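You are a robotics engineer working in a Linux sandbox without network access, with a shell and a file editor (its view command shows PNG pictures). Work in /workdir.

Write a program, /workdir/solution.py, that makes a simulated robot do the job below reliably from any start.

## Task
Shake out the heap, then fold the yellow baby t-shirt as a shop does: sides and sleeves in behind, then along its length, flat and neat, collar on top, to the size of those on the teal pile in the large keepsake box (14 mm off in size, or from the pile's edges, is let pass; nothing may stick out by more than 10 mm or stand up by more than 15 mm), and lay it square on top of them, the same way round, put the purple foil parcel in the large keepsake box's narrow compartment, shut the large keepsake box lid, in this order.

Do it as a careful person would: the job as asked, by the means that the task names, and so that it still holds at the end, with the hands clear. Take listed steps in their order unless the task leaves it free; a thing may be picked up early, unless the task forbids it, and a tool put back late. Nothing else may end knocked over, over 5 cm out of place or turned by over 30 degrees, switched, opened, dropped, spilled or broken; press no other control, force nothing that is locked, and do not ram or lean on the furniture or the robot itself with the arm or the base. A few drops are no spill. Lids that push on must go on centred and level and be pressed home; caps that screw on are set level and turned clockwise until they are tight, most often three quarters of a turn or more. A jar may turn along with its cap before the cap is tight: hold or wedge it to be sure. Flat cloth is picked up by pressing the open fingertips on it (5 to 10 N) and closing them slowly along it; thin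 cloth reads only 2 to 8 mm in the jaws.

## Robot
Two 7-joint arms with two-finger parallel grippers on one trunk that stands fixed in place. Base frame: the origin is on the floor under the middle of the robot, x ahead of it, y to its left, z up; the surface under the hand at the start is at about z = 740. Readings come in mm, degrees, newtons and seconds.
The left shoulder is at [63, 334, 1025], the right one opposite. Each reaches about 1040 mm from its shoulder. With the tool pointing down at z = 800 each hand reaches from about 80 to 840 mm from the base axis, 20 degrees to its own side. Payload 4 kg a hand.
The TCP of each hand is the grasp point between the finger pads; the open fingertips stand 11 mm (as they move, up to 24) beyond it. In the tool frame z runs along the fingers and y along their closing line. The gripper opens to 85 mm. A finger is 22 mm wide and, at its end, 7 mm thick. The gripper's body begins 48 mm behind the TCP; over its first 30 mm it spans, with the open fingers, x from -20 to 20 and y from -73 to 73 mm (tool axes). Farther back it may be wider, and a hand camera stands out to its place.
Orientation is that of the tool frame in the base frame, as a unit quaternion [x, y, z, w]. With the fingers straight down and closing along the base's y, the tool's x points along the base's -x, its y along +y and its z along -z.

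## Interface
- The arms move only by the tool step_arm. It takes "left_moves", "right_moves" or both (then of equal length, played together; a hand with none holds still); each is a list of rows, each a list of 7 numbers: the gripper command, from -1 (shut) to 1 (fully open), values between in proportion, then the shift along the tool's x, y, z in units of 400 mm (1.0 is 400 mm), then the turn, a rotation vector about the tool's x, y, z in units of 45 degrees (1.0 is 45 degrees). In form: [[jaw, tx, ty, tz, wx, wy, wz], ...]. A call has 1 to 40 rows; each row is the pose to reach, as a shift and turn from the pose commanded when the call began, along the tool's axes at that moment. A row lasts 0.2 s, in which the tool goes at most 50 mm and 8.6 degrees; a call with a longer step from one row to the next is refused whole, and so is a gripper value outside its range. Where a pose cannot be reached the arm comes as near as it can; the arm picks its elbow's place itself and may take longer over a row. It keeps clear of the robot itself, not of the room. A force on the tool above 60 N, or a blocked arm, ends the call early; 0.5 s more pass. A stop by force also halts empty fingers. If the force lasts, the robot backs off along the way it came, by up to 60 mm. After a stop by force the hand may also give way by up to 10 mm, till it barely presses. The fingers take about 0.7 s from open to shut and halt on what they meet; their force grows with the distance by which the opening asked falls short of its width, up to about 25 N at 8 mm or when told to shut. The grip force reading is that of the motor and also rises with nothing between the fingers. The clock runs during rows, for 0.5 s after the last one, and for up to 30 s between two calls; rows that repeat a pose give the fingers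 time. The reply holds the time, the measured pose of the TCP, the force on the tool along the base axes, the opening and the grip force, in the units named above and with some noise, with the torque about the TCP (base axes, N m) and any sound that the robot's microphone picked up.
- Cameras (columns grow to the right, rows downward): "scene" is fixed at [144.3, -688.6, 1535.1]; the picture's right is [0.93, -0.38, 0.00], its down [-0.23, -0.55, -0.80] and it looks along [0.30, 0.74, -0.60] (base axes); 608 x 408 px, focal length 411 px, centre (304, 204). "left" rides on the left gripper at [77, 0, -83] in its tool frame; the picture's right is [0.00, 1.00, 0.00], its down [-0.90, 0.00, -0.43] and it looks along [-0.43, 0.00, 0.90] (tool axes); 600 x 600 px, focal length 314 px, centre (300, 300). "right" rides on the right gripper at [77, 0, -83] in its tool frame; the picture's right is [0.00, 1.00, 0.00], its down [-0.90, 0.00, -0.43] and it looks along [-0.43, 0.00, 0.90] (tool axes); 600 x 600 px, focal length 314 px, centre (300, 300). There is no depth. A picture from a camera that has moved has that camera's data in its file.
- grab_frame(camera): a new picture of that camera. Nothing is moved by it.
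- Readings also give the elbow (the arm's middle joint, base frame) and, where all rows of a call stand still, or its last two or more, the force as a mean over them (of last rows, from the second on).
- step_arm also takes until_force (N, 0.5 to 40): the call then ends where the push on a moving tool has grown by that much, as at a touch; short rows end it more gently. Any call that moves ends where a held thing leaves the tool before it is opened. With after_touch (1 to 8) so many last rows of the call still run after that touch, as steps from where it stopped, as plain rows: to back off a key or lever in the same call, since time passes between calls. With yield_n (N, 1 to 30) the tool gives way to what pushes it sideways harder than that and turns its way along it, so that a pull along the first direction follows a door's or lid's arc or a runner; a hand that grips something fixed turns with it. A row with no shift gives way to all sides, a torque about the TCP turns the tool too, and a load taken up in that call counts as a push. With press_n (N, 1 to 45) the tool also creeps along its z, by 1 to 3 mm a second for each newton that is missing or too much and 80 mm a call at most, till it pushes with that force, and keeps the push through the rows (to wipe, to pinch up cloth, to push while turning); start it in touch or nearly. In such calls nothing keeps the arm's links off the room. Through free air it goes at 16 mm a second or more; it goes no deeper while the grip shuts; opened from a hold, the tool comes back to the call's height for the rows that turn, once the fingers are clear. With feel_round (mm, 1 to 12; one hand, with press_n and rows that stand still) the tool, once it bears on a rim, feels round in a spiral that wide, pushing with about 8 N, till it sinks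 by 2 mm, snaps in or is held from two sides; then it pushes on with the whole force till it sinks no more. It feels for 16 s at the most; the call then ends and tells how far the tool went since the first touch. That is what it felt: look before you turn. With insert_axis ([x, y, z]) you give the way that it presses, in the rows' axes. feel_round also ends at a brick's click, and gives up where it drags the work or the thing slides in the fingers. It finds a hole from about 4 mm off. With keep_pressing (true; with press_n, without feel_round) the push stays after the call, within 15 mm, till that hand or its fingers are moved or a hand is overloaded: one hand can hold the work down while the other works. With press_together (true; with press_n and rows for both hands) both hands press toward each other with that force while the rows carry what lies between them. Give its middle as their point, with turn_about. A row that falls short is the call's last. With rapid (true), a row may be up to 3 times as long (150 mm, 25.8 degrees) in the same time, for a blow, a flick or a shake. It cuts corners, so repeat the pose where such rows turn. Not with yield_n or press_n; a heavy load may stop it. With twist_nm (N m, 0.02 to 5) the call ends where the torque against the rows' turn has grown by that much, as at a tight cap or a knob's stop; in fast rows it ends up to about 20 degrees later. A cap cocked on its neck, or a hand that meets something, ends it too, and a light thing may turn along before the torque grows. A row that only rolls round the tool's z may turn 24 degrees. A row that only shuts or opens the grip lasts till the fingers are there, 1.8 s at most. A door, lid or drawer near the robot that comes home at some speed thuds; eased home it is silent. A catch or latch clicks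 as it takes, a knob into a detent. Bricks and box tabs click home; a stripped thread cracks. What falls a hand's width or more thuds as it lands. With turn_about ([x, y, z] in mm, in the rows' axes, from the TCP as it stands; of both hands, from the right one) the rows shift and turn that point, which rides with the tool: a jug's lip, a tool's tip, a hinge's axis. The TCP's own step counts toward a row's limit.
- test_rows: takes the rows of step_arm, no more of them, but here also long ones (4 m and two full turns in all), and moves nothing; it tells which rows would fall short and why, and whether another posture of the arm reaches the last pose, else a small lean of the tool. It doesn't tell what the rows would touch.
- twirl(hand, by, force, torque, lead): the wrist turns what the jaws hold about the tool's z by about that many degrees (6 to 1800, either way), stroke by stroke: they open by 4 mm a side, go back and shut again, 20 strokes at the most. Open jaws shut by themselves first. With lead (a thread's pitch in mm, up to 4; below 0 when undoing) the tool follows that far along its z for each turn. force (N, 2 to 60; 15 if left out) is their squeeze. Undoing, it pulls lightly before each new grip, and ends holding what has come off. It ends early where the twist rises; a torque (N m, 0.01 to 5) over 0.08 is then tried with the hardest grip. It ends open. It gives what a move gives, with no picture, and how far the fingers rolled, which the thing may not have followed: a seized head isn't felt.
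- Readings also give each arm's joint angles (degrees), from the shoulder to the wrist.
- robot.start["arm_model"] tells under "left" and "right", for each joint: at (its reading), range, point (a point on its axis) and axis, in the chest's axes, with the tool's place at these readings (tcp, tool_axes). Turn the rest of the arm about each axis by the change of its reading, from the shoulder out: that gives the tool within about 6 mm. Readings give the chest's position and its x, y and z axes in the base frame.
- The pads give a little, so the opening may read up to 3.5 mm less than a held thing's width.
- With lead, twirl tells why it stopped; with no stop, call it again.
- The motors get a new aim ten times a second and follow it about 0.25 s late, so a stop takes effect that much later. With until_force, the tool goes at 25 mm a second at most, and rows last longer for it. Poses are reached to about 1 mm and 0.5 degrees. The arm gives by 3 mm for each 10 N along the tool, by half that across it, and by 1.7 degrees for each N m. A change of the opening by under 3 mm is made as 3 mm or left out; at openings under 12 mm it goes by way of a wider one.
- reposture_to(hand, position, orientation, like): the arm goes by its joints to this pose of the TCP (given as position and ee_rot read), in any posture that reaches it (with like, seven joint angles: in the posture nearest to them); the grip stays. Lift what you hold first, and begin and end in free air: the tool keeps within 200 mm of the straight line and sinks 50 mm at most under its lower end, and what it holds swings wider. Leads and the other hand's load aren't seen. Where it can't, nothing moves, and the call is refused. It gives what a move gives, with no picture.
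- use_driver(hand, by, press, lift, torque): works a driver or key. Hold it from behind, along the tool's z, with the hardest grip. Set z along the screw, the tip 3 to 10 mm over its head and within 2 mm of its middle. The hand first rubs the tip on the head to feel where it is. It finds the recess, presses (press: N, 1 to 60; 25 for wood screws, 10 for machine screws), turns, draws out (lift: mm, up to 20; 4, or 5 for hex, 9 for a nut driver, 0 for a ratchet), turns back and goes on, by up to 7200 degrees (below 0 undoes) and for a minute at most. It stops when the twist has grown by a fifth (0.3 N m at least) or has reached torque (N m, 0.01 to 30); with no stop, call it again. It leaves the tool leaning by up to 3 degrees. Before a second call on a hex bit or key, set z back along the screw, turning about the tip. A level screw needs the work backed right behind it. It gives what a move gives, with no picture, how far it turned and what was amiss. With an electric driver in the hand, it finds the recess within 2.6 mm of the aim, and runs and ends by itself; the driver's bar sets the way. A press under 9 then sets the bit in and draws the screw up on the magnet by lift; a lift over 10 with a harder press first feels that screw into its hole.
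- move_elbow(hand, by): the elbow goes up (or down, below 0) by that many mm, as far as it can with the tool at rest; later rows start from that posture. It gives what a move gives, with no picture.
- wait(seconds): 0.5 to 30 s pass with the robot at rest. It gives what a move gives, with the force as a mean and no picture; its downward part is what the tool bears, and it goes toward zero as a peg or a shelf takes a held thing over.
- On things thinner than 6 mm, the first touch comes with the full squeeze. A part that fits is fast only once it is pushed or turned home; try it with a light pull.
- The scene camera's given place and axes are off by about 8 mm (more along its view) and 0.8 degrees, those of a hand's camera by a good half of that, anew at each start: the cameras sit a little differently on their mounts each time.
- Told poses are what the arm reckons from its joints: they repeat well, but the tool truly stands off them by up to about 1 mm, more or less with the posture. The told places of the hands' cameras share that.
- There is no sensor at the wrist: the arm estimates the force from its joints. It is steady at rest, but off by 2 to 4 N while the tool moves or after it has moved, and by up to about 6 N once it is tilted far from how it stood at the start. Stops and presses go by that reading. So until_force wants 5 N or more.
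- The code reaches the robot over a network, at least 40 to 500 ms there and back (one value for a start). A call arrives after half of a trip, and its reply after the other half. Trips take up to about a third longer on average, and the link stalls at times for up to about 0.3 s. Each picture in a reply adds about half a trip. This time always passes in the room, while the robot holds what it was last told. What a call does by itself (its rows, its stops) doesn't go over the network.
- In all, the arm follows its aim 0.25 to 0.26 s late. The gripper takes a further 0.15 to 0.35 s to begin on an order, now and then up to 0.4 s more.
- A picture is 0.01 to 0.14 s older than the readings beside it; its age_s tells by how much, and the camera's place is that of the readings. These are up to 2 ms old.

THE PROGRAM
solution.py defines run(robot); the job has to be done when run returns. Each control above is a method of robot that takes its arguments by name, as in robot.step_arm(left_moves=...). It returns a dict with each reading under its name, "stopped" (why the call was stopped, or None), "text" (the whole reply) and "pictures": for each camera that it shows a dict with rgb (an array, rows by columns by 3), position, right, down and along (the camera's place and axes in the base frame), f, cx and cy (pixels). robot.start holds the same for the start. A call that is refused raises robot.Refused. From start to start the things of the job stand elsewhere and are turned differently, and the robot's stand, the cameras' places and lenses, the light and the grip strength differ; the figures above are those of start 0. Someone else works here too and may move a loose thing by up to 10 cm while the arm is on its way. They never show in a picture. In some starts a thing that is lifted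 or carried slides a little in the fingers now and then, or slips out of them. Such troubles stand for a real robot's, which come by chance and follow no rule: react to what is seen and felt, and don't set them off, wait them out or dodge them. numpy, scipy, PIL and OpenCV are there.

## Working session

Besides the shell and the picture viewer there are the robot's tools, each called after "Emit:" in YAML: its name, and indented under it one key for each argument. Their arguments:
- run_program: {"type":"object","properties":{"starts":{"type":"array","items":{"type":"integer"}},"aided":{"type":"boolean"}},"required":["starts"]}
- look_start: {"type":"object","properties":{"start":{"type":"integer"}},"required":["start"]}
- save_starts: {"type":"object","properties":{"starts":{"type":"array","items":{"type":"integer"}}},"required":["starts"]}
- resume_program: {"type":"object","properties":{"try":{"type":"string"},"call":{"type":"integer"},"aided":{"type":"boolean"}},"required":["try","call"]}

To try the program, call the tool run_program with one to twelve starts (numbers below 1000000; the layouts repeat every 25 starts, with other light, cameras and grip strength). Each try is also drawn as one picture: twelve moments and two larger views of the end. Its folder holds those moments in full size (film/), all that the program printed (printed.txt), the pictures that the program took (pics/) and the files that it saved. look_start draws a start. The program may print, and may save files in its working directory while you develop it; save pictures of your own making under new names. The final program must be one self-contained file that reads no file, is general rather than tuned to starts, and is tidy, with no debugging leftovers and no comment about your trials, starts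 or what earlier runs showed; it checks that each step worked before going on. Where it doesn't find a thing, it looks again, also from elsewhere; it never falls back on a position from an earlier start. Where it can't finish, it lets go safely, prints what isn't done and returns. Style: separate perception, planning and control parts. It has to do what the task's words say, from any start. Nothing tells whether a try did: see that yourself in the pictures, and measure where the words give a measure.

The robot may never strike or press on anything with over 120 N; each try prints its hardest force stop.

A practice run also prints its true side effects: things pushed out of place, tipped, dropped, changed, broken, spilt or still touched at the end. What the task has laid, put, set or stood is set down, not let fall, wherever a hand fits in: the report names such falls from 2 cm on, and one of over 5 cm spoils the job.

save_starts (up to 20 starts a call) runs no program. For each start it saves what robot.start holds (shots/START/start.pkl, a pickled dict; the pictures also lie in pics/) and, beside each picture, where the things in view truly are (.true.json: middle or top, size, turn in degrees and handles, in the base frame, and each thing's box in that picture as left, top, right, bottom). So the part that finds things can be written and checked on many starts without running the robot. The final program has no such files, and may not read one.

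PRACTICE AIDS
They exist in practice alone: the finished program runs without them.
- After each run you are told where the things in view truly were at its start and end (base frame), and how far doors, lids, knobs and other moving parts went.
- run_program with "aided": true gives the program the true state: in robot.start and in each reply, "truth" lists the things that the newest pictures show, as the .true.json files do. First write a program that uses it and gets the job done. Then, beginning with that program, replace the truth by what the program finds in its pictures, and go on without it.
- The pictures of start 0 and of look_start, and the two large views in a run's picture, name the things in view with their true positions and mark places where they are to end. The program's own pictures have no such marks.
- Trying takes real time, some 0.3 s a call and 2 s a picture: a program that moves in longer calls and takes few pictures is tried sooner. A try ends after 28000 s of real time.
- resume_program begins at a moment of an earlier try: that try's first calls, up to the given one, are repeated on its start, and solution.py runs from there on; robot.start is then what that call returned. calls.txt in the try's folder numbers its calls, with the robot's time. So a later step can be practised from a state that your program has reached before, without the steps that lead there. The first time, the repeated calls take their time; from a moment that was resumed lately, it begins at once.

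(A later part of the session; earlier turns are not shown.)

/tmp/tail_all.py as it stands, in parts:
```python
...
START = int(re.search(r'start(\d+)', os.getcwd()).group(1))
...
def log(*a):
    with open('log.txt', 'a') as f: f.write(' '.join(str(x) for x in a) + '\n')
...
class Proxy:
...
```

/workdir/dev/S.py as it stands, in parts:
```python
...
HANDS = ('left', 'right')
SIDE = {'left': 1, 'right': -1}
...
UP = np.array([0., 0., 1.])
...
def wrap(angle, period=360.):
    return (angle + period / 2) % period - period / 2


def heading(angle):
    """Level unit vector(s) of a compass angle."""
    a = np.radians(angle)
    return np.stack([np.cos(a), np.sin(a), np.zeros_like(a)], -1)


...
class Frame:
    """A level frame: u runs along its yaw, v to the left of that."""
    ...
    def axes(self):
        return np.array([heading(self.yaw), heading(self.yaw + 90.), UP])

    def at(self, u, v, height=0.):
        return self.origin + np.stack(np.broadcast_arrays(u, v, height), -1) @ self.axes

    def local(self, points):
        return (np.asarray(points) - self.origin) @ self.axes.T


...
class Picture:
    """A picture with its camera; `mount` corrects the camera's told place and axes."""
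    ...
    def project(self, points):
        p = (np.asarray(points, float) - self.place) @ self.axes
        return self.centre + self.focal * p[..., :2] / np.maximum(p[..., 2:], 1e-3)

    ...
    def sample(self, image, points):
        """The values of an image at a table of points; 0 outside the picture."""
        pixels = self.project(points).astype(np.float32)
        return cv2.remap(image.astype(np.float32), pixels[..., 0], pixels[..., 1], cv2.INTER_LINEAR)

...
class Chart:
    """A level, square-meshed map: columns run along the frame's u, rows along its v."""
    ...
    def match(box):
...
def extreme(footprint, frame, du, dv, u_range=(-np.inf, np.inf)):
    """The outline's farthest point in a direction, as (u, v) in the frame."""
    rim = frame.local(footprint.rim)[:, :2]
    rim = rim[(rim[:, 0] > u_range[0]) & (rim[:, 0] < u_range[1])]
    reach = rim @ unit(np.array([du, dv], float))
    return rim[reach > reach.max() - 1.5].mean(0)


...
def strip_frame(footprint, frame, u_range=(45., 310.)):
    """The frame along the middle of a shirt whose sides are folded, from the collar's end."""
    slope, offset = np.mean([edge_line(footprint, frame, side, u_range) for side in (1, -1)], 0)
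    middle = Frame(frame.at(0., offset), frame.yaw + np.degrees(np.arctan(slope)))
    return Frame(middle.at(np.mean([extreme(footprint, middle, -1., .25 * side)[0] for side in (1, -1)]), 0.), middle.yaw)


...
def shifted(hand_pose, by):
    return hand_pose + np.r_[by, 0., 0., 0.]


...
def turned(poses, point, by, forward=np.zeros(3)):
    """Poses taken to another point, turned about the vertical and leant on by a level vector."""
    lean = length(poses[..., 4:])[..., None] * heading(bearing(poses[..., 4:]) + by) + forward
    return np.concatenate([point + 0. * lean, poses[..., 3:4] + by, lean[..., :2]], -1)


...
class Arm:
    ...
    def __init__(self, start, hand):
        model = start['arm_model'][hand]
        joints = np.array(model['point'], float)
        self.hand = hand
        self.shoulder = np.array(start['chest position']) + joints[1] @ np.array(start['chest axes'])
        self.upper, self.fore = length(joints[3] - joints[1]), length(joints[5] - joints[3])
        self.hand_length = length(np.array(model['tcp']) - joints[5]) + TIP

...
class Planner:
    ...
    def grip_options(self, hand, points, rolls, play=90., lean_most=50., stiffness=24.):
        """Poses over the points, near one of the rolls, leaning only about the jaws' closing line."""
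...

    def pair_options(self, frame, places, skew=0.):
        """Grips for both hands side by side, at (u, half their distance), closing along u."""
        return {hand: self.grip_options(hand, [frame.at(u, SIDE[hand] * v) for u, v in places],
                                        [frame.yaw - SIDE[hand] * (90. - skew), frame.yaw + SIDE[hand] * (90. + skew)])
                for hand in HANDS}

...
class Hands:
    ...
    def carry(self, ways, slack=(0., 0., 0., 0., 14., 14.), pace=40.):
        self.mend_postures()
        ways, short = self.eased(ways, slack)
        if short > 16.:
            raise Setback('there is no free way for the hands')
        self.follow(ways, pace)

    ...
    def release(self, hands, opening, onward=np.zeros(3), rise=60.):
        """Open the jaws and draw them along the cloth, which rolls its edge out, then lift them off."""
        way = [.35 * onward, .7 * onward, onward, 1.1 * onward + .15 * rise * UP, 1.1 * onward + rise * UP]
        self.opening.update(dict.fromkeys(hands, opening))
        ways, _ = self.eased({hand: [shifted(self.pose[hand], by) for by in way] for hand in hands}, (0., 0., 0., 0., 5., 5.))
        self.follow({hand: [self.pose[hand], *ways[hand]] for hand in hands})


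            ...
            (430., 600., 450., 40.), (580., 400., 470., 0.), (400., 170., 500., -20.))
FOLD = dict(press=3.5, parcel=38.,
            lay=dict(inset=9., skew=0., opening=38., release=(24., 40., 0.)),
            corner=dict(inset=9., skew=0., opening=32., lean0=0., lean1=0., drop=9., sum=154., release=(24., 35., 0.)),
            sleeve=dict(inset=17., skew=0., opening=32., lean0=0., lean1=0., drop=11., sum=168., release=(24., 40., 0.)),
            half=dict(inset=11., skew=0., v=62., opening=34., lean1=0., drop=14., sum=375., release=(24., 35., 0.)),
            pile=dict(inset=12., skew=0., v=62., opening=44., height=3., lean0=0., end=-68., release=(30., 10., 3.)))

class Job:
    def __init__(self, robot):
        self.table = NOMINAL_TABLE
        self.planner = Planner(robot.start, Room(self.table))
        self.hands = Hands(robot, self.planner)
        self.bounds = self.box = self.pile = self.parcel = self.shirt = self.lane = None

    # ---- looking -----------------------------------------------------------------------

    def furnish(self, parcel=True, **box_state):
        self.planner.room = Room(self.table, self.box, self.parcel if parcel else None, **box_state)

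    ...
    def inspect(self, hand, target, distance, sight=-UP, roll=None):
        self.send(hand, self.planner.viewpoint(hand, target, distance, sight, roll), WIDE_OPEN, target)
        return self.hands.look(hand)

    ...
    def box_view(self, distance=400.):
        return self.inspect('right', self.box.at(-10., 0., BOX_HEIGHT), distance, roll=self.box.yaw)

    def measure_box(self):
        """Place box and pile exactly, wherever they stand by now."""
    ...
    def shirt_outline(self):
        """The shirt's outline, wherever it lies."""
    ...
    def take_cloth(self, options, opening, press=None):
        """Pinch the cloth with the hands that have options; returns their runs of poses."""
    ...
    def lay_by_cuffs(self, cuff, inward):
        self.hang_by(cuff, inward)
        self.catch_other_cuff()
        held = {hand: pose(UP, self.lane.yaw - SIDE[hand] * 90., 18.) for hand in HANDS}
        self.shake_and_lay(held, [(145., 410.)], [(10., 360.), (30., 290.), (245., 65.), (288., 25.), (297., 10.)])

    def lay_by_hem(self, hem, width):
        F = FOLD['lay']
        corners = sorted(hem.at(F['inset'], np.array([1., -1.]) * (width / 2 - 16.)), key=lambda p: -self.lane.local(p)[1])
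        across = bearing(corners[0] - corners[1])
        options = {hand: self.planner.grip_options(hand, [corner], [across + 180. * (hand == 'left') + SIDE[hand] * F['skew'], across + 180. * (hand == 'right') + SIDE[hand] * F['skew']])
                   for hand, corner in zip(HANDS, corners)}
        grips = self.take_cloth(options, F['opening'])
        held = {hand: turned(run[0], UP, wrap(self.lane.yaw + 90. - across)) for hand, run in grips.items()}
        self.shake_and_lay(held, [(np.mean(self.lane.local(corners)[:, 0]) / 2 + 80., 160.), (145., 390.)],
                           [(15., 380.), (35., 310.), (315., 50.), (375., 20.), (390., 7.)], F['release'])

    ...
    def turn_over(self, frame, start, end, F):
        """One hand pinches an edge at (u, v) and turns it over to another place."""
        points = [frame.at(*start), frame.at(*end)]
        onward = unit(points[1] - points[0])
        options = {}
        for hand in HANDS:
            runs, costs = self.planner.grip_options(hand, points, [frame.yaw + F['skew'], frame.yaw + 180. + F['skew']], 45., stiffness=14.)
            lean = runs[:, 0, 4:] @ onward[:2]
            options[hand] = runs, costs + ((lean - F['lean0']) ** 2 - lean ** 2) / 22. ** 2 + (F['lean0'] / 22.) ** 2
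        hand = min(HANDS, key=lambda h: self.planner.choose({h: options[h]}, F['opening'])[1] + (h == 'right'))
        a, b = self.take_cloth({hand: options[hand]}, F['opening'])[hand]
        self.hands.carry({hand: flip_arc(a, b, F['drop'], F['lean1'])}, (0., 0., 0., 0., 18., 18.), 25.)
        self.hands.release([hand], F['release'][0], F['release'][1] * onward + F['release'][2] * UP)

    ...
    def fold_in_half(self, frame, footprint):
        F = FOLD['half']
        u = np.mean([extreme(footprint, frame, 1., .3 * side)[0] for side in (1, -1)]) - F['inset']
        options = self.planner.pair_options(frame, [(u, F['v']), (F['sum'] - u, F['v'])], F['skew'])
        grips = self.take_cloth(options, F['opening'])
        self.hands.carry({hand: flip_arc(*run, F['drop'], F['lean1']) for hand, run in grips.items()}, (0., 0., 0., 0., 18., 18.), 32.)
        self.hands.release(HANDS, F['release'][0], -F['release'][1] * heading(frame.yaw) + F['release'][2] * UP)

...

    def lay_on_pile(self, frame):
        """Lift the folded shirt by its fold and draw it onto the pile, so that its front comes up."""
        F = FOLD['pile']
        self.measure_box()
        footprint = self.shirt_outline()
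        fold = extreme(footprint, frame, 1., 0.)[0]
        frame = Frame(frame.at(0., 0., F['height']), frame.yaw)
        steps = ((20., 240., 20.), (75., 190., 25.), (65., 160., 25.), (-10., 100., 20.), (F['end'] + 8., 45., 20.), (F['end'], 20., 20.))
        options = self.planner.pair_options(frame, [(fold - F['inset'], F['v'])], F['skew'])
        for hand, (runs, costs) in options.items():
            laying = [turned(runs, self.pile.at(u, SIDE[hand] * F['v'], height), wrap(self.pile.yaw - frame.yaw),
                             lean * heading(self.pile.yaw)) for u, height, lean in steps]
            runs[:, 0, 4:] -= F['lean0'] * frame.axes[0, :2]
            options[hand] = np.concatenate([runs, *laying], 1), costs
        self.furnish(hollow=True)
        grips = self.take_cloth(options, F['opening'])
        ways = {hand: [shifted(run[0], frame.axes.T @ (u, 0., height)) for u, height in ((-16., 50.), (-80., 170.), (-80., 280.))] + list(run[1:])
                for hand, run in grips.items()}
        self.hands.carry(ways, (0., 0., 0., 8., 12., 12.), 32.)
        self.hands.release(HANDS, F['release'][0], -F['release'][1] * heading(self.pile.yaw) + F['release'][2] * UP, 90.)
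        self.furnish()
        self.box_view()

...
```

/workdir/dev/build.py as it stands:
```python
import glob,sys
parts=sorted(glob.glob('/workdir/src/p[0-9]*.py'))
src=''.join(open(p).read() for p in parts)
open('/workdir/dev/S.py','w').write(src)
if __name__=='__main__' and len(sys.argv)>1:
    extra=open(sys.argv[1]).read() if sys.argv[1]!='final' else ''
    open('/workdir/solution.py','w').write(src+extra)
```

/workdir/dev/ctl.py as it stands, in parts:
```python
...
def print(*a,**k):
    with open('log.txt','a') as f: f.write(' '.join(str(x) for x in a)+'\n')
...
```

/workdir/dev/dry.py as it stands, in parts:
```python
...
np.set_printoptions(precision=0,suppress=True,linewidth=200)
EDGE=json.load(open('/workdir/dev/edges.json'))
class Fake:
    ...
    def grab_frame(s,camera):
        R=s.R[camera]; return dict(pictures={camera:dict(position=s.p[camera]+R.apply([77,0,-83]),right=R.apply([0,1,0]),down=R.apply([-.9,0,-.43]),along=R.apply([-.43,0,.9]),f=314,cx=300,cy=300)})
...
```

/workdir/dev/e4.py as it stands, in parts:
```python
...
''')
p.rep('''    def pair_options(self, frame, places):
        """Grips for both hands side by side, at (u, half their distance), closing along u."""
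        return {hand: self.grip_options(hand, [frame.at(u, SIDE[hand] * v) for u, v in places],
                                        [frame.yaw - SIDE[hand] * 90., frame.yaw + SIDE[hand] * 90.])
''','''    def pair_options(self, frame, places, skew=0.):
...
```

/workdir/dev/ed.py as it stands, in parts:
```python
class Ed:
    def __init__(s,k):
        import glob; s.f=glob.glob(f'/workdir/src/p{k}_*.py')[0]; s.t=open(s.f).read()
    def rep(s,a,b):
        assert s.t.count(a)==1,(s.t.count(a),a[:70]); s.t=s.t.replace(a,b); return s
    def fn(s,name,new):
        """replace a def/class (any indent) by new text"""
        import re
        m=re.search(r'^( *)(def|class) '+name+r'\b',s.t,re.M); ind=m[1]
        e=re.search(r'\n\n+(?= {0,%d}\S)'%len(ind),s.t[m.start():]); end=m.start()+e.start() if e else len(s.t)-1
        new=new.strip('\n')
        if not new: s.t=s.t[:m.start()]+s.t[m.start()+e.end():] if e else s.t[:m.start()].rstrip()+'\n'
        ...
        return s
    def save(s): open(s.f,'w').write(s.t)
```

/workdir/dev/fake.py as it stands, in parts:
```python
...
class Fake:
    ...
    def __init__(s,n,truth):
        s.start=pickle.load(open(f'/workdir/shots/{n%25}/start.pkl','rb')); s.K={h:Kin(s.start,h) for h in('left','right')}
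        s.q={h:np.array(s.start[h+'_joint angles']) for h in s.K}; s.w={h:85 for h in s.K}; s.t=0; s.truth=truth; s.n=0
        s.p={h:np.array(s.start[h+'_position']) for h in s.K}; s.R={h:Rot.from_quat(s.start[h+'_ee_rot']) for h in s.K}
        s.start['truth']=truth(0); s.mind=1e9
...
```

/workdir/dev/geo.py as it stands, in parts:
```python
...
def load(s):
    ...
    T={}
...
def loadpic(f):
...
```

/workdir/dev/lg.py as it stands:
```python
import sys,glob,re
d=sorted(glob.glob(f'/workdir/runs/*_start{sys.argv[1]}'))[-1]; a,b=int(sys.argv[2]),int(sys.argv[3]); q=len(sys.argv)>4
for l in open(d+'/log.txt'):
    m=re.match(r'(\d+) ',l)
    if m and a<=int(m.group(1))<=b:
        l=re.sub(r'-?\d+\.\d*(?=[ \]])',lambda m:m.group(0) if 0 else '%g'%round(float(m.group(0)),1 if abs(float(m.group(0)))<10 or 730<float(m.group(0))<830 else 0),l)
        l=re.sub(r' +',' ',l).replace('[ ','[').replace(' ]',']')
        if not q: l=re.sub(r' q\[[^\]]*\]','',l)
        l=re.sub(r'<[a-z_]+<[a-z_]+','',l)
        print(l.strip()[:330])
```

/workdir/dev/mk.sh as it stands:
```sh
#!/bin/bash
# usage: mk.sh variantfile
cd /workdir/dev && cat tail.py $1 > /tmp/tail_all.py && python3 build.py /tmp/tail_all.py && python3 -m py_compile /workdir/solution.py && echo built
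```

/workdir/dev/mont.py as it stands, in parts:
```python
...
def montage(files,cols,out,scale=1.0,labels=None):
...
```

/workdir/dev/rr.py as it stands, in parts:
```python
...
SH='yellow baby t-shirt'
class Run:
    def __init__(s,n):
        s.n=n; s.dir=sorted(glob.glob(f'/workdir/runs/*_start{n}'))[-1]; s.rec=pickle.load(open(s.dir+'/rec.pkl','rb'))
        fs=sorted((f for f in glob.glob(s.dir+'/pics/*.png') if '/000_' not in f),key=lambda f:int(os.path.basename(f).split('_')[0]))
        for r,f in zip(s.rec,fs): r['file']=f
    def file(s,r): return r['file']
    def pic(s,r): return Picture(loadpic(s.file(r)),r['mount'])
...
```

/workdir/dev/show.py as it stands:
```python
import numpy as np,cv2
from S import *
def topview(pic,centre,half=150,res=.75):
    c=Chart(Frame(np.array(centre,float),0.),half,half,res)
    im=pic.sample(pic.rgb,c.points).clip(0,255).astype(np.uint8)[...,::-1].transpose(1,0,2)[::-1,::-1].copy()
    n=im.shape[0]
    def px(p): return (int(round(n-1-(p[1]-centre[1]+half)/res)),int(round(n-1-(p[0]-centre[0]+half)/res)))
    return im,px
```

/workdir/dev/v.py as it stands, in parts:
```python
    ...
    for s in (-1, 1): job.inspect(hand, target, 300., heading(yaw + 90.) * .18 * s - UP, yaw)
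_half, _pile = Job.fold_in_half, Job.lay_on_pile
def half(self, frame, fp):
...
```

```bash
cd /workdir/dev; cat > /tmp/e.py <<'EOF'
import sys; sys.path.insert(0,'/workdir/dev')
from ed import Ed
e=Ed(4)
e.fn('lay_on_pile','''
    def lay_on_pile(self, frame):
        """Lift the folded shirt by shoulders and hem and draw it onto the pile, so that its front comes up."""
        F = FOLD['pile']
        self.measure_box()
        footprint = self.shirt_outline()
        top = np.mean([extreme(footprint, frame, -1., .25 * side)[0] for side in (1, -1)])
        frame = Frame(frame.at(top, 0., F['height']), frame.yaw)
        options = self.planner.pair_options(frame, [(F['inset'], F['v'])])
        for hand, (runs, costs) in options.items():
            laying = [turned(runs, self.pile.at(u, SIDE[hand] * F['v'], height), wrap(self.pile.yaw - frame.yaw),
                             lean * heading(self.pile.yaw)) for u, height, lean in F['steps']]
            options[hand] = np.concatenate([runs, *laying], 1), costs
        self.furnish(hollow=True)
        grips = self.take_cloth(options, F['opening'])
        ways = {hand: [shifted(run[0], frame.axes.T @ (u, 0., height)) for u, height in ((25., 60.), (100., 160.), (130., 310.))] + list(run[1:])
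                for hand, run in grips.items()}
        self.hands.carry(ways, (0., 0., 0., 8., 12., 12.), 32.)
        self.hands.release(HANDS, F['release'][0], F['release'][1] * heading(self.pile.yaw) + F['release'][2] * UP, 90.)
        self.furnish()
        self.box_view()
''')
a=e.t.index('FOLD = dict('); b=e.t.index('class Job:')
e.t=e.t[:a]+'''FOLD = dict(press=3.5, parcel=36.,
            lay=dict(inset=9., opening=38., release=(24., 40., 0.)),
            corner=dict(inset=4., opening=32., lean1=35., drop=11., sum=150., release=(20., 22., 8.)),
            sleeve=dict(inset=8., opening=32., lean1=35., drop=13., sum=164., release=(20., 25., 8.)),
            half=dict(inset=11., v=56., opening=34., lean1=0., drop=14., sum=375., release=(24., 35., 0.)),
            pile=dict(inset=16., v=54., opening=44., height=2., release=(28., 14., 3.),
                      steps=((-70., 265., 5.), (-72., 170., 5.), (-50., 140., 10.), (10., 88., 20.), (56., 42., 25.), (66., 22., 25.))))


'''+e.t[b:]
e.rep("[across + 180. * (hand == 'left') + SIDE[hand] * F['skew'], across + 180. * (hand == 'right') + SIDE[hand] * F['skew']]","[across + 180. * (hand == 'left'), across + 180. * (hand == 'right')]")
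e.rep('''        options = {}
        for hand in HANDS:
            runs, costs = self.planner.grip_options(hand, points, [frame.yaw + F['skew'], frame.yaw + 180. + F['skew']], 45., stiffness=14.)
            lean = runs[:, 0, 4:] @ onward[:2]
            options[hand] = runs, costs + ((lean - F['lean0']) ** 2 - lean ** 2) / 22. ** 2 + (F['lean0'] / 22.) ** 2
''','''        options = {hand: self.planner.grip_options(hand, points, [frame.yaw, frame.yaw + 180.], 45., stiffness=14.) for hand in HANDS}
''')
e.rep("(F['sum'] - u, F['v'])], F['skew'])","(F['sum'] - u, F['v'])])")
e.rep("[(10., 360.), (30., 290.), (245., 65.), (288., 25.), (297., 10.)]","[(-5., 340.), (5., 270.), (120., 190.), (260., 60.), (310., 25.), (322., 10.)]")
e.save()
e=Ed(2)
e.rep("def pair_options(self, frame, places, skew=0.):","def pair_options(self, frame, places):")
e.rep("[frame.yaw - SIDE[hand] * (90. - skew), frame.yaw + SIDE[hand] * (90. + skew)])","[frame.yaw - SIDE[hand] * 90., frame.yaw + SIDE[hand] * 90.])")
e.save()
EOF
python3 /tmp/e.py
cat > mkres.py <<'EOF'
"""state literals for resuming: mkres.py try:call ... -> res_state.py"""
import sys,pickle,numpy as np
out={}
for a in sys.argv[1:]:
    t,c=a.split(':'); n=int(t.split('start')[1]); rec=[r for r in pickle.load(open(f'/workdir/runs/{t}/rec.pkl','rb')) if r['n']<=int(c)]
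    st=pickle.load(open(f'/workdir/shots/{n%25}/start.pkl','rb'))
    out[n]=dict(state=rec[-1]['state'],mount={h:[r for r in rec if r['cam']==h][-1]['mount'] for h in('left','right')},model=st['arm_model'],chest=(st['chest position'],st['chest axes']))
    box=[r for r in pickle.load(open(f'/workdir/runs/{t}/rec.pkl','rb'))]
    out[n]['mount']={h:[r for r in box if r['cam']==h][-1]['mount'] for h in('left','right')}
open('/workdir/dev/res_state.py','w').write('RES = pickle.loads(%r)\n'%pickle.dumps(out)+'''
_run = run
def run(robot):
    R = RES[START]; s = dict(robot.start); print(sorted(s)[:40]) if 'arm_model' not in s and 0 else 0
    s.setdefault('arm_model', R['model']); s.setdefault('chest position', R['chest'][0]); s.setdefault('chest axes', R['chest'][1])
    P = Proxy(robot); P.start = s; job = P.job = Job(P)
    for k, v in R['state'].items(): setattr(job, k, Frame(*v) if k in ('box', 'pile', 'parcel', 'lane') and v is not None else v)
    job.hands.mount = R['mount']; job.furnish()
    try: resumed(job)
    except Exception as e: log('FAILED', traceback.format_exc()); print('FAILED', repr(e)[:100])
''')
EOF
python3 mkres.py 012_start3033:84 012_start3003:81 012_start3135:80
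cat > vr.py <<'EOF'
def up(k, **a): FOLD[k].update(a)
def stereo(job, hand, target, yaw):
    for s in (-1, 1): job.inspect(hand, target, 300., heading(yaw + 90.) * .18 * s - UP, yaw)
def resumed(job):
    fp = job.shirt_outline(); frame = strip_frame(fp, Frame(job.lane.at(55., 0.), job.lane.yaw))
    job.fold_in_half(frame, fp); job.lay_on_pile(frame); stereo(job, 'right', job.pile.at(0., 0., 20.), job.pile.yaw)
EOF
cat res_state.py vr.py > /tmp/vr.py; echo "def variant(job): return []" > v.py; ./mk.sh /tmp/vr.py; timeout 550 python3 dry.py stack_shirt 8 3 10 0 5 14 2>&1 | cut -c1-250; grep -n "^8[01] " ../runs/012_start3003/log.txt ../runs/012_start3135/log.txt | cut -c1-120
```

```text
built
8 lane [256. -83. 740.] 8.0 boxleft -293 yaw 14 parcel [247. 275.] calls 65 t 205 cpu 8 drift 157 
3 lane [298. 235. 740.] 8.0 boxleft 5 yaw -27 parcel [222. 255.] calls 65 t 201 cpu 7 drift 131 
10 lane [298. 313. 740.] 0.0 boxleft 63 yaw -9 parcel [185. 266.] calls 65 t 202 cpu 5 drift 208 
0 lane [352. 412. 740.] -8.0 boxleft 121 yaw -4 parcel [153. 321.] calls 65 t 204 cpu 7 drift 55 
5 lane [295. 157. 740.] 16.0 boxleft -53 yaw 27 parcel [253. 269.] calls 65 t 204 cpu 7 drift 216 
14 lane [205.  -4. 740.] 8.0 boxleft -214 yaw 16 parcel [255. 249.] calls 65 t 206 cpu 8 drift 154 
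     25 shake_and_lay<lay_by_cuffs<spread_shirt {'room': -7}
     41 take_cloth<turn_over<fold_side {'room': 6}
../runs/012_start3003/log.txt:80:80 [223|1355] send<inspect<shirt_outline step 8 l[ 467.2  257.7 1143.     0.     8.3   
../runs/012_start3003/log.txt:81:81 [223|1356] inspect<shirt_outline<fold_shirt PIC left
../runs/012_start3135/log.txt:80:80 [220|1346] inspect<shirt_outline<fold_shirt PIC left
../runs/012_start3135/log.txt:81:81 [222|1348] send<inspect<half step 5 l[477.6 353.6 920.1  -7.9   7.9  -8.1] F[1.3 2.3
```

Emit:
resume_program:
  try: "012_start3033"
  call: 84
  aided: true

```text
start 3033: the program ran to its end; ended at 302 s after 22 calls; force stops 0; side effects: none; picture: runs/013_start3033/film.png
truly, at the start (base frame, mm): yellow baby t-shirt middle [477.0, -741.0, 772.0], its own corners (two of the hem, then the upper outer ends) [[439.0, -686.0, 742.0], [455.0, -725.0, 742.0], [430.0, -822.0, 745.0], [568.0, -700.0, 741.0]], the middle of its top edge [525.0, -818.0, 749.0], 24% lying open; purple foil parcel middle [462.0, 224.0, 758.0], turned 38.0 degrees; large keepsake box's narrow compartment top [543.0, -525.0, 782.0], turned -76.0 degrees; large keepsake box lid middle [670.0, -388.0, 942.0], turned to 102.0 degrees (shut 0.0, open 102.0); folded teal t-shirt middle [507.0, -397.0, 774.0], turned -75.0 degrees; large keepsake box middle [518.0, -427.0, 782.0], turned -76.0 degrees
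truly, at the end (base frame, mm): yellow baby t-shirt middle [483.0, -354.0, 808.0], its own corners (two of the hem, then the upper outer ends) [[606.0, -351.0, 801.0], [591.0, -387.0, 804.0], [390.0, -319.0, 833.0], [367.0, -301.0, 819.0]], the middle of its top edge [450.0, -271.0, 792.0], 34% lying open; purple foil parcel middle [462.0, 224.0, 758.0], turned 38.0 degrees; large keepsake box's narrow compartment top [543.0, -525.0, 782.0], turned -76.0 degrees; large keepsake box lid middle [670.0, -388.0, 942.0], turned to 102.0 degrees (shut 0.0, open 102.0); folded teal t-shirt middle [507.0, -397.0, 774.0], turned -75.0 degrees; large keepsake box middle [518.0, -427.0, 782.0], turned -76.0 degrees; folded teal t-shirt middle [512.0, -390.0, 754.0], turned -76.0 degrees
truly, parts that move: large keepsake box lid turns from 0 (shut) to 102 (open) degrees: 102 at the start, 102 to 102 on the way, 102 at the end
```

Emit:
resume_program:
  try: "012_start3135"
  call: 80
  aided: true

```text
start 3135: the program ran to its end; ended at 252 s after 7 calls; force stops 0; side effects: none; picture: runs/014_start3135/film.png
truly, at the start (base frame, mm): yellow baby t-shirt middle [488.0, -467.0, 772.0], its own corners (two of the hem, then the upper outer ends) [[454.0, -410.0, 742.0], [467.0, -450.0, 742.0], [436.0, -544.0, 745.0], [582.0, -433.0, 741.0]], the middle of its top edge [531.0, -548.0, 749.0], 25% lying open; purple foil parcel middle [483.0, 579.0, 758.0], turned 152.0 degrees; large keepsake box's narrow compartment top [538.0, -173.0, 782.0], turned -99.0 degrees; large keepsake box lid middle [709.0, -98.0, 942.0], turned to 102.0 degrees (shut 0.0, open 102.0)
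truly, at the end (base frame, mm): yellow baby t-shirt middle [558.0, 326.0, 749.0], its own corners (two of the hem, then the upper outer ends) [[710.0, 316.0, 752.0], [718.0, 278.0, 756.0], [529.0, 352.0, 762.0], [501.0, 316.0, 767.0]], the middle of its top edge [393.0, 336.0, 742.0], 53% lying open; purple foil parcel middle [483.0, 579.0, 758.0], turned 152.0 degrees; large keepsake box's narrow compartment top [538.0, -173.0, 782.0], turned -99.0 degrees; large keepsake box lid middle [709.0, -98.0, 942.0], turned to 102.0 degrees (shut 0.0, open 102.0); folded teal t-shirt middle [556.0, -41.0, 774.0], turned -99.0 degrees; folded teal t-shirt middle [560.0, -49.0, 754.0], turned -100.0 degrees; large keepsake box middle [554.0, -73.0, 782.0], turned -99.0 degrees
truly, parts that move: large keepsake box lid turns from 0 (shut) to 102 (open) degrees: 102 at the start, 102 to 102 on the way, 102 at the end
FAILED Setback('the cloth slipped from the pinch')
```

```bash
ls -d /workdir/runs/01[3-9]*; ls -l --time-style=full-iso /workdir/runs/01[3-9]*/{solution.py,log.txt}
```

```text
/workdir/runs/013_start3033
/workdir/runs/014_start3135
-rw-r--r-- 1 agent agent   4137 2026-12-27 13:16:09.190644745 +0000 /workdir/runs/013_start3033/log.txt
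-rw-r--r-- 1 agent agent 101353 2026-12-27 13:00:04.744235116 +0000 /workdir/runs/013_start3033/solution.py
-rw-r--r-- 1 agent agent   2144 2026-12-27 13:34:20.877808402 +0000 /workdir/runs/014_start3135/log.txt
-rw-r--r-- 1 agent agent 101353 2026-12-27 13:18:28.032388212 +0000 /workdir/runs/014_start3135/solution.py
```

View /workdir/runs/013_start3033/film.png

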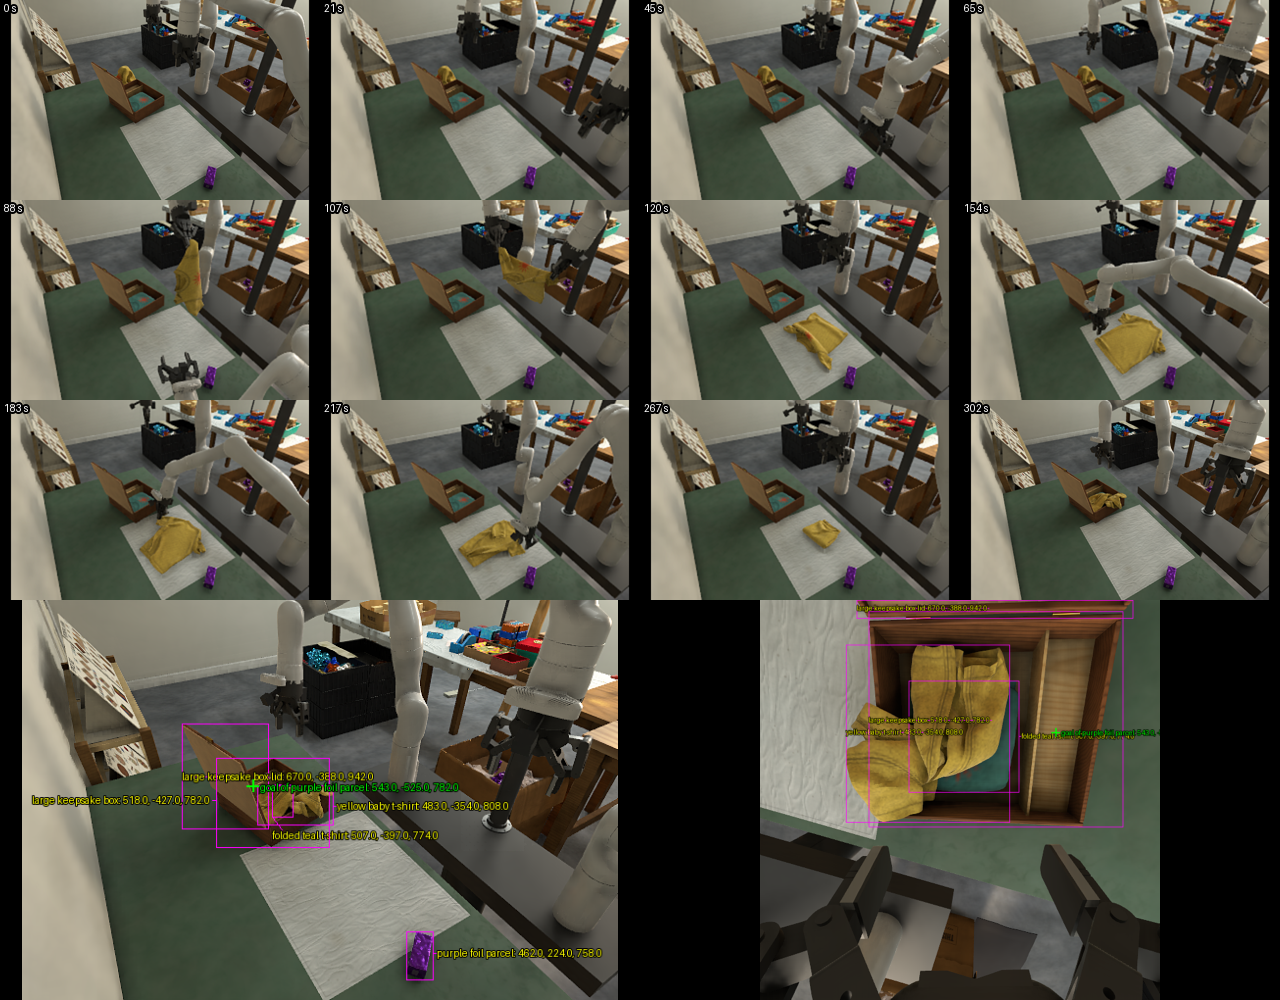

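```bash
cd /workdir/dev; python3 lg.py 3033 1 22; python3 lg.py 3135 1 22; ls ../runs/013_start3033/film ../runs/013_start3033/pics
```

```text
1 [236|2] send step 1 l[409 -47 1145 7.8 7.9 -0] F[-0.3 -0.9 0.4] w85 el8 g0.1 r[340 -409 1171 -20 -0.2 -0.2] F[0 -1 -0.5] w85 el24 g0.1
2 [236|3] inspect<shirt_outline PIC left
3 [241|8] take_cloth<fold_in_half step 14 l[641 35 801.9 100 0.1 0.1] F[-0.7 0.1 -0.3] w34 el51 g0.1 r[658 -77 799.3 -80 -1 4.6] F[0.5 -0.5 -1.2] w34 el83 g0.1
4 [242|9] take_cloth<fold_in_half move 0 r[658 -77 798.6 -80 -1 4.6] F[0.2 0.2 -1.3] w34 el37 g0.1
5 [251|63] take_cloth<fold_in_half step 10 l[642 33 744.3 99 0 -0.3] F[-2.5 -1.2 8.1] w5.5 el51 g5.5 r[659 -75 743.8 -80 -0.7 5.1] F[-2.5 -1.3 11] w4.3 el37 g8.1
6 [256|97] fold_in_half step 16 l[341 -14 756 99 0.1 -0.1] F[0.6 -0.8 0.6] w2.9 el61 g36 r[358 -128 753.1 -80 -0.9 4.2] F[-0.6 0.5 2] w3.6 el24 g6
7 [259|112] fold_in_half step 7 l[303 -20 814.7 99 0.1 -0.1] F[-0.7 -2.4 -1.3] w24 el64 g0 r[319 -135 813 -80 -0.9 4.6] F[-1.3 0.4 -1.4] w24 el29 g0
8 [262|115] send step 13 l[340 231 1171 20 0.2 0] F[-0.2 -3.2 1.2] w85 el9 g0.2 r[448 -434 1107 15 8 -0.1] F[-1.4 -1 0] w85 el18 g0
9 [262|117] inspect PIC right
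10 [267|122] send step 7 l[410 -48 1145 7.6 8 0.1] F[0.1 -0.3 -0.9] w85 el34 g0 r[340 -409 1170 -20 -0.1 -0.3] F[0 -0.1 0.6] w85 el9 g0.1
11 [267|123] inspect PIC left
12 [272|128] take_cloth<lay_on_pile step 13 l[331 -18 803.5 -71 8.5 -24] F[-2.4 -3.1 0.5] w44 el66 g0.1 r[346 -128 800.7 -80 -0.7 4.7] F[-1.5 -0.3 0.2] w44 el5 g0.1
13 [280|187] take_cloth<lay_on_pile step 10 l[332 -19 746.7 -71 8.8 -24] F[-0.5 0 7.4] w5.3 el91 g8.9 r[351 -126 744.9 -80 0.4 5.1] F[2.3 0.6 15] w5.5 el4 g6.9
14 [283|218] lay_on_pile move 0 l[332 -19 746.9 -71 8.5 -24] F[-1.2 -0.9 8.9] w5.3 el35 g8
15 [291|285] lay_on_pile step 36 l[556 -326 806.6 -65 33 -14] F[-0.4 -1.1 1.7] w4.8 el52 g7.1 r[583 -433 805.2 -75 22 11] F[-2.8 1.5 2.1] w5.3 el4 g4.6
16 [294|304] lay_on_pile step 7 l[571 -322 901 -65 33 -14] F[1.1 -1.3 1.2] w28 el56 g0.1 r[598 -428 899 -75 22 11] F[-2 1.7 -0.3] w28 el26 g0.1
17 [298|308] send step 15 l[341 230 1171 20 0.4 -0.2] F[-0.8 -3 1.1] w85 el4 g0.1 r[449 -434 1107 15 7.9 -0.5] F[-1.2 -0.2 -0.4] w85 el3 g0.1
18 [298|310] inspect PIC right
19 [299|312] send<inspect step 3 l[341 230 1171 20 0.1 0] F[-0.8 -2.9 1.3] w85 el3 g0.1 r[446 -380 987 15 7.8 -8.2] F[-0.6 -0.9 1.7] w85 el2 g0
20 [299|313] inspect PIC right
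21 [301|314] send<inspect step 2 l[341 230 1171 20 0.1 0] F[-0.7 -2.9 1.3] w85 el3 g0.1 r[446 -432 984 15 7.9 7.8] F[-1.6 -0.1 -0.9] w85 el10 g0.1
22 [301|316] inspect PIC right
1 [221|1] send step 1 l[466 313 1143 -0.1 7.9 -0] F[-1.1 0.7 2] w85 el8 g0 r[340 -230 1170 -20 -0 -0.2] F[1.6 0.2 0.8] w85 el1 g0
2 [221|2] inspect<shirt_outline PIC left
3 [226|7] take_cloth<fold_in_half step 16 l[709 352 800.2 -98 -0.2 -0.1] F[0.8 -1.1 1.3] w34 el12 g0.1 r[693 242 798.5 -118 14 26] F[1.3 -0.8 1.7] w34 el9 g0.1
4 [235|64] take_cloth<fold_in_half step 10 l[710 353 743.9 -98 0.2 -0] F[-3 0.4 10] w2 el13 g42 r[693 244 746.4 -118 14 26] F[-1 -1.4 8.6] w0 el8 g34
5 [239|86] take_cloth<fold_in_half step 6 l[710 353 775.7 -99 -0.1 -0.1] F[0.1 3.9 1.4] w34 el14 g0 r[694 242 779.8 -118 14 26] F[2 -0.8 2.8] w34 el9 g0
6 [247|143] take_cloth<fold_in_half step 10 l[710 353 744.1 -99 0 0.2] F[-5.2 2.4 15] w5.5 el14 g5.3 r[692 246 746.7 -118 14 27] F[-1.6 0.9 8.9] w0 el8 g34
7 [252|185] take_cloth<fold_in_half step 6 l[710 353 774.1 -99 -0.2 0] F[1.5 0.8 0.1] w34 el15 g0.1 r[693 242 778.5 -118 14 26] F[1 0 0.8] w34 el10 g0
../runs/013_start3033/film:
00_0s.png
01_21s.png
02_45s.png
03_65s.png
04_88s.png
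05_107s.png
06_120s.png
07_154s.png
08_183s.png
09_217s.png
10_267s.png
11_302s.png

../runs/013_start3033/pics:
112_left.json
112_left.png
114_left.json
114_left.png
122_right.json
122_right.png
125_left.json
125_left.png
133_right.json
133_right.png
136_right.json
136_right.png
138_right.json
138_right.png
```

```bash
cd /workdir/dev; cat > t30.py <<'EOF'
from rr import *
# lane looks of a run, rectified about the shirt, with the following hand tips marked
import re
def tips(R,n0,n1):
    out=[]
    for l in open(R.dir+'/log.txt'):
        m=re.match(r'(\d+) ',l)
        if m and n0<int(m[1])<n1 and 'take_cloth' in l and ' step ' in l:
            for h,p in re.findall(r'([lr])\[([^\]]*)\]',l):
                p=np.array(p.split(),float)
                if len(p)==6 and p[2]<760: out.append(p)
    return out
def lane_view(R,r,nxt,half=(215,150),step=.8,at=230):
    L=R.st(r,'lane'); c=Chart(Frame(L.at(at,0,8),L.yaw),*half,step); p=R.pic(r)
    im=p.sample(p.rgb,c.points).clip(0,255).astype(np.uint8)[...,::-1].copy()
    def px(x): q=(c.frame.local(x)[:2]-c.corner)/step; return (int(q[0]),int(q[1]))
    for t in tips(R,r['n'],nxt):
        d=heading(t[3]+90)*19; cv2.line(im,px(t[:3]-d),px(t[:3]+d),(255,0,0),1); cv2.circle(im,px(t[:3]),2,(255,0,0),-1)
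    T=r['truth'].get(SH)
    if T:
        for k,x in enumerate(T['own_corners']): cv2.circle(im,px(np.array(x)),3,(0,0,255) if k<2 else (255,0,255),-1)
        cv2.circle(im,px(np.array(T['neck'])),3,(0,160,0),-1)
    return im.transpose(1,0,2)[::-1,::-1].copy()
if __name__=='__main__':
    ims=[];labs=[]
    for n in map(int,sys.argv[2:]):
        R=Run(n); rs=[r for r in R.rec if 'shirt_outline' in r['where']]
        for i,r in list(enumerate(rs))[-int(sys.argv[1]):]:
            ims.append(lane_view(R,r,rs[i+1]['n'] if i+1<len(rs) else 9999)); labs.append('%d@%d t%d'%(n,r['n'],r['truth'].get(SH,{}).get('top_z',740)-740))
    montage(ims,min(len(ims),4),'/workdir/view/a.png',1,labs)
EOF
python3 t30.py 2 3033 3135
```

```text
(no output)
```

View /workdir/view/a.png

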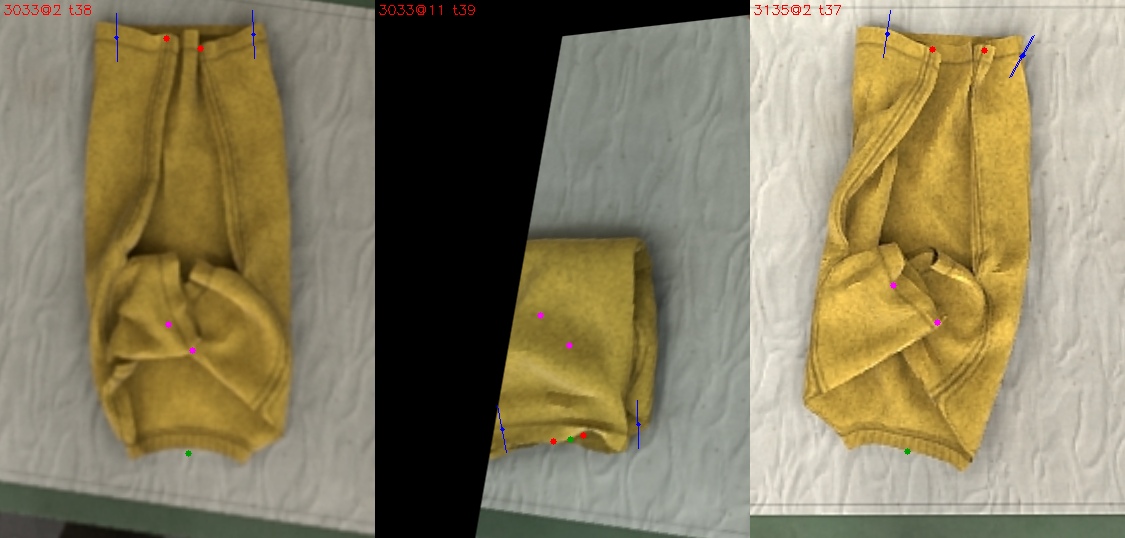

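```bash
cd /workdir/dev; sed -i "s/for r,f in zip(s.rec,fs): r\['file'\]=f/fs=fs[1:] if len(fs)==len(s.rec)+1 else fs\n        for r,f in zip(s.rec,fs): r['file']=f/" rr.py; cat > /tmp/a.py <<'EOF'
import sys; sys.path.insert(0,'/workdir/dev')
from t30 import *
R=Run(3033); r=[r for r in R.rec if 'shirt_outline' in r['where']][-1]
print(r['truth'][SH])
a=lane_view(R,r,99,(120,110),.45,140); b=cv2.resize(cv2.imread(R.dir+'/film/10_267s.png'),None,fx=1,fy=1); print(b.shape)
h,w=b.shape[:2]; b=cv2.resize(b[int(.58*h):int(.82*h),int(.55*w):int(.72*w)],(a.shape[1],a.shape[0]),interpolation=cv2.INTER_CUBIC)
cv2.imwrite('/workdir/view/a.png',np.hstack([a,b]))
EOF
python3 /tmp/a.py
```

```text
{'name': 'yellow baby t-shirt', 'centre': [416.0, -57.0, 753.0], 'corners': [[310.0, -19.0, 749.0], [335.0, -133.0, 747.0], [498.0, -126.0, 760.0], [467.0, 34.0, 755.0]], 'top_z': 779.0, 'own_corners': [[328.0, -61.0, 744.0], [336.0, -84.0, 745.0], [427.0, -37.0, 752.0], [406.0, -63.0, 752.0]], 'lies_open': 0.28, 'neck': [332.0, -74.0, 742.0]}
(400, 640, 3)
```

View /workdir/view/a.png

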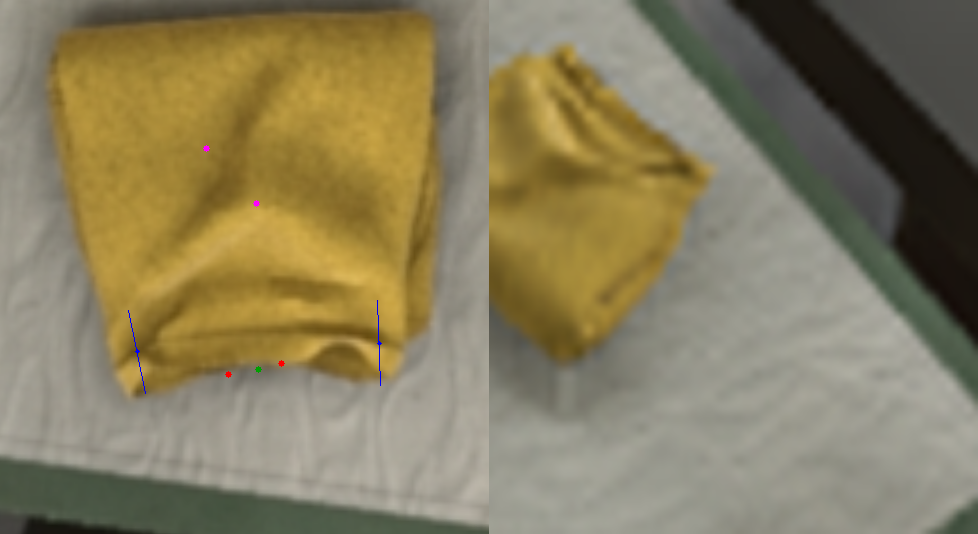

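```bash
cd /workdir/dev; cat > vlib.py <<'EOF'
def up(k, **a): FOLD[k].update(a)
def stereo(job, hand, target, yaw):
    for s in (-1, 1): job.inspect(hand, target, 300., heading(yaw + 90.) * .18 * s - UP, yaw)
def scene(job): job.hands.robot.r.grab_frame(camera='scene')
def pile_F(self, frame, inset=12., v=54., opening=44., height=3., release=(30., 10., 3.), snap=True,
           steps=((20., 270., 15.), (75., 190., 20.), (65., 160., 20.), (-10., 100., 15.), (-60., 45., 15.), (-68., 20., 15.)),
           lift=((-16., 50.), (-80., 170.), (-80., 320.))):
    footprint = self.shirt_outline()
    fold = extreme(footprint, frame, 1., 0.)[0]
    frame = Frame(frame.at(0., 0., height), frame.yaw)
    options = self.planner.pair_options(frame, [(fold - inset, v)])
    for hand, (runs, costs) in options.items():
        laying = [turned(runs, self.pile.at(u, SIDE[hand] * v, h), wrap(self.pile.yaw - frame.yaw), lean * heading(self.pile.yaw)) for u, h, lean in steps]
        options[hand] = np.concatenate([runs, *laying], 1), costs
    self.furnish(hollow=True)
    grips = self.take_cloth(options, opening)
    ways = {hand: [shifted(run[0], frame.axes.T @ (u, 0., h)) for u, h in lift] + list(run[1:]) for hand, run in grips.items()}
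    n = len(lift); cuts = (0, n, n + 2, n + 4, 99) if snap else (0, 99)
    for a, b in zip(cuts, cuts[1:]):
        self.hands.carry({h: w[a:b] for h, w in ways.items()}, (0., 0., 0., 8., 12., 12.), 32.)
        if snap: scene(self)
    self.hands.release(HANDS, release[0], -release[1] * heading(self.pile.yaw) + release[2] * UP, 90.)
    self.furnish(); self.box_view()
EOF
cat > vr.py <<'EOF'
def resumed(job):
    fp = job.shirt_outline(); frame = strip_frame(fp, Frame(job.lane.at(55., 0.), job.lane.yaw))
    up('half', sum=388., v=50.)
    job.fold_in_half(frame, fp); job.measure_box(); pile_F(job, frame)
EOF
cat > mkr.sh <<'EOF'
cd /workdir/dev; cat res_state.py vlib.py vr.py > /tmp/vr.py; ./mk.sh /tmp/vr.py
EOF
chmod +x mkr.sh; ./mkr.sh
cat > t31.py <<'EOF'
"""overview of a resumed experiment: last lane look, scene snaps, pile view"""
from t30 import *
import json
n=int(sys.argv[1]); R=Run(n); ims=[];labs=[]
r=[r for r in R.rec if 'shirt_outline' in r['where']][-1]
ims.append(lane_view(R,r,9999,(130,130),.75,150)); labs.append('t%d'%(r['truth'][SH]['top_z']-740))
L=R.st(r,'lane'); P=R.st(R.rec[-1],'pile')
for k,f in enumerate(sorted(glob.glob(R.dir+'/pics/*_scene.png'))):
    p=Picture(loadpic(f)); c=p.project(L.at(140,0,200) if k==0 else P.at(0,0,90)).astype(int); im=cv2.copyMakeBorder(cv2.imread(f),90,90,90,90,0)
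    ims.append(cv2.resize(im[c[1]:c[1]+180,c[0]:c[0]+180],(347,347),interpolation=cv2.INTER_CUBIC)); labs.append(str(k))
for r in R.rec:
    if r['cam']=='right' and 'measure_box' not in r['where'] and SH in r['truth'] and r['truth'][SH]['top_z']>790:
        c=Chart(Frame(P.origin+18*UP,P.yaw),130,130,.75); p=R.pic(r)
        im=p.sample(p.rgb,c.points).clip(0,255).astype(np.uint8)[...,::-1].transpose(1,0,2)[::-1,::-1].copy(); m=im.shape[0]/2
        cv2.rectangle(im,(int(m-81.5/.75),int(m-89/.75)),(int(m+81.5/.75),int(m+89/.75)),(255,0,0),1)
        T=r['truth'][SH]; ims.append(im); labs.append('t%d'%(T['top_z']-784)); print('corners',P.local(np.array(T['corners']))[:,:2].round().tolist(),'own',P.local(np.array(T['own_corners'])).round().tolist(),'neck',P.local(np.array(T['neck'])).round(),T['lies_open'])
montage(ims,min(3,len(ims)),'/workdir/view/a.png',1,labs)
EOF
sed -i "s/if '\/000_' not in f)/if '\/000_' not in f and 'scene' not in f)/" rr.py
```

```text
built
```

Emit:
resume_program:
  try: "012_start3033"
  call: 84
  aided: true

```text
start 3033: the program ran to its end; ended at 303 s after 26 calls; force stops 0; side effects: none; picture: runs/015_start3033/film.png
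truly, at the start (base frame, mm): yellow baby t-shirt middle [477.0, -741.0, 772.0], its own corners (two of the hem, then the upper outer ends) [[439.0, -686.0, 742.0], [455.0, -725.0, 742.0], [430.0, -822.0, 745.0], [568.0, -700.0, 741.0]], the middle of its top edge [525.0, -818.0, 749.0], 24% lying open; purple foil parcel middle [462.0, 224.0, 758.0], turned 38.0 degrees; large keepsake box's narrow compartment top [543.0, -525.0, 782.0], turned -76.0 degrees; large keepsake box lid middle [670.0, -388.0, 942.0], turned to 102.0 degrees (shut 0.0, open 102.0); folded teal t-shirt middle [507.0, -397.0, 774.0], turned -75.0 degrees; large keepsake box middle [518.0, -427.0, 782.0], turned -76.0 degrees
truly, at the end (base frame, mm): yellow baby t-shirt middle [458.0, -404.0, 804.0], its own corners (two of the hem, then the upper outer ends) [[518.0, -378.0, 791.0], [474.0, -444.0, 786.0], [474.0, -393.0, 802.0], [485.0, -404.0, 790.0]], the middle of its top edge [569.0, -380.0, 791.0], 26% lying open; purple foil parcel middle [462.0, 224.0, 758.0], turned 38.0 degrees; large keepsake box's narrow compartment top [543.0, -525.0, 782.0], turned -76.0 degrees; large keepsake box lid middle [670.0, -388.0, 942.0], turned to 102.0 degrees (shut 0.0, open 102.0); folded teal t-shirt middle [507.0, -397.0, 774.0], turned -75.0 degrees; large keepsake box middle [518.0, -427.0, 782.0], turned -76.0 degrees; folded teal t-shirt middle [512.0, -390.0, 754.0], turned -76.0 degrees
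truly, parts that move: large keepsake box lid turns from 0 (shut) to 102 (open) degrees: 102 at the start, 102 to 102 on the way, 102 at the end
```

```bash
cd /workdir/dev; python3 t31.py 3033
```

```text
corners [[-93.0, 68.0], [-106.0, -71.0], [50.0, -47.0], [76.0, 45.0]] own [[16.0, 14.0, 6.0], [-43.0, -39.0, 1.0], [-30.0, 10.0, 17.0], [-22.0, -3.0, 5.0]] neck [65. -1.  6.] 0.26
```

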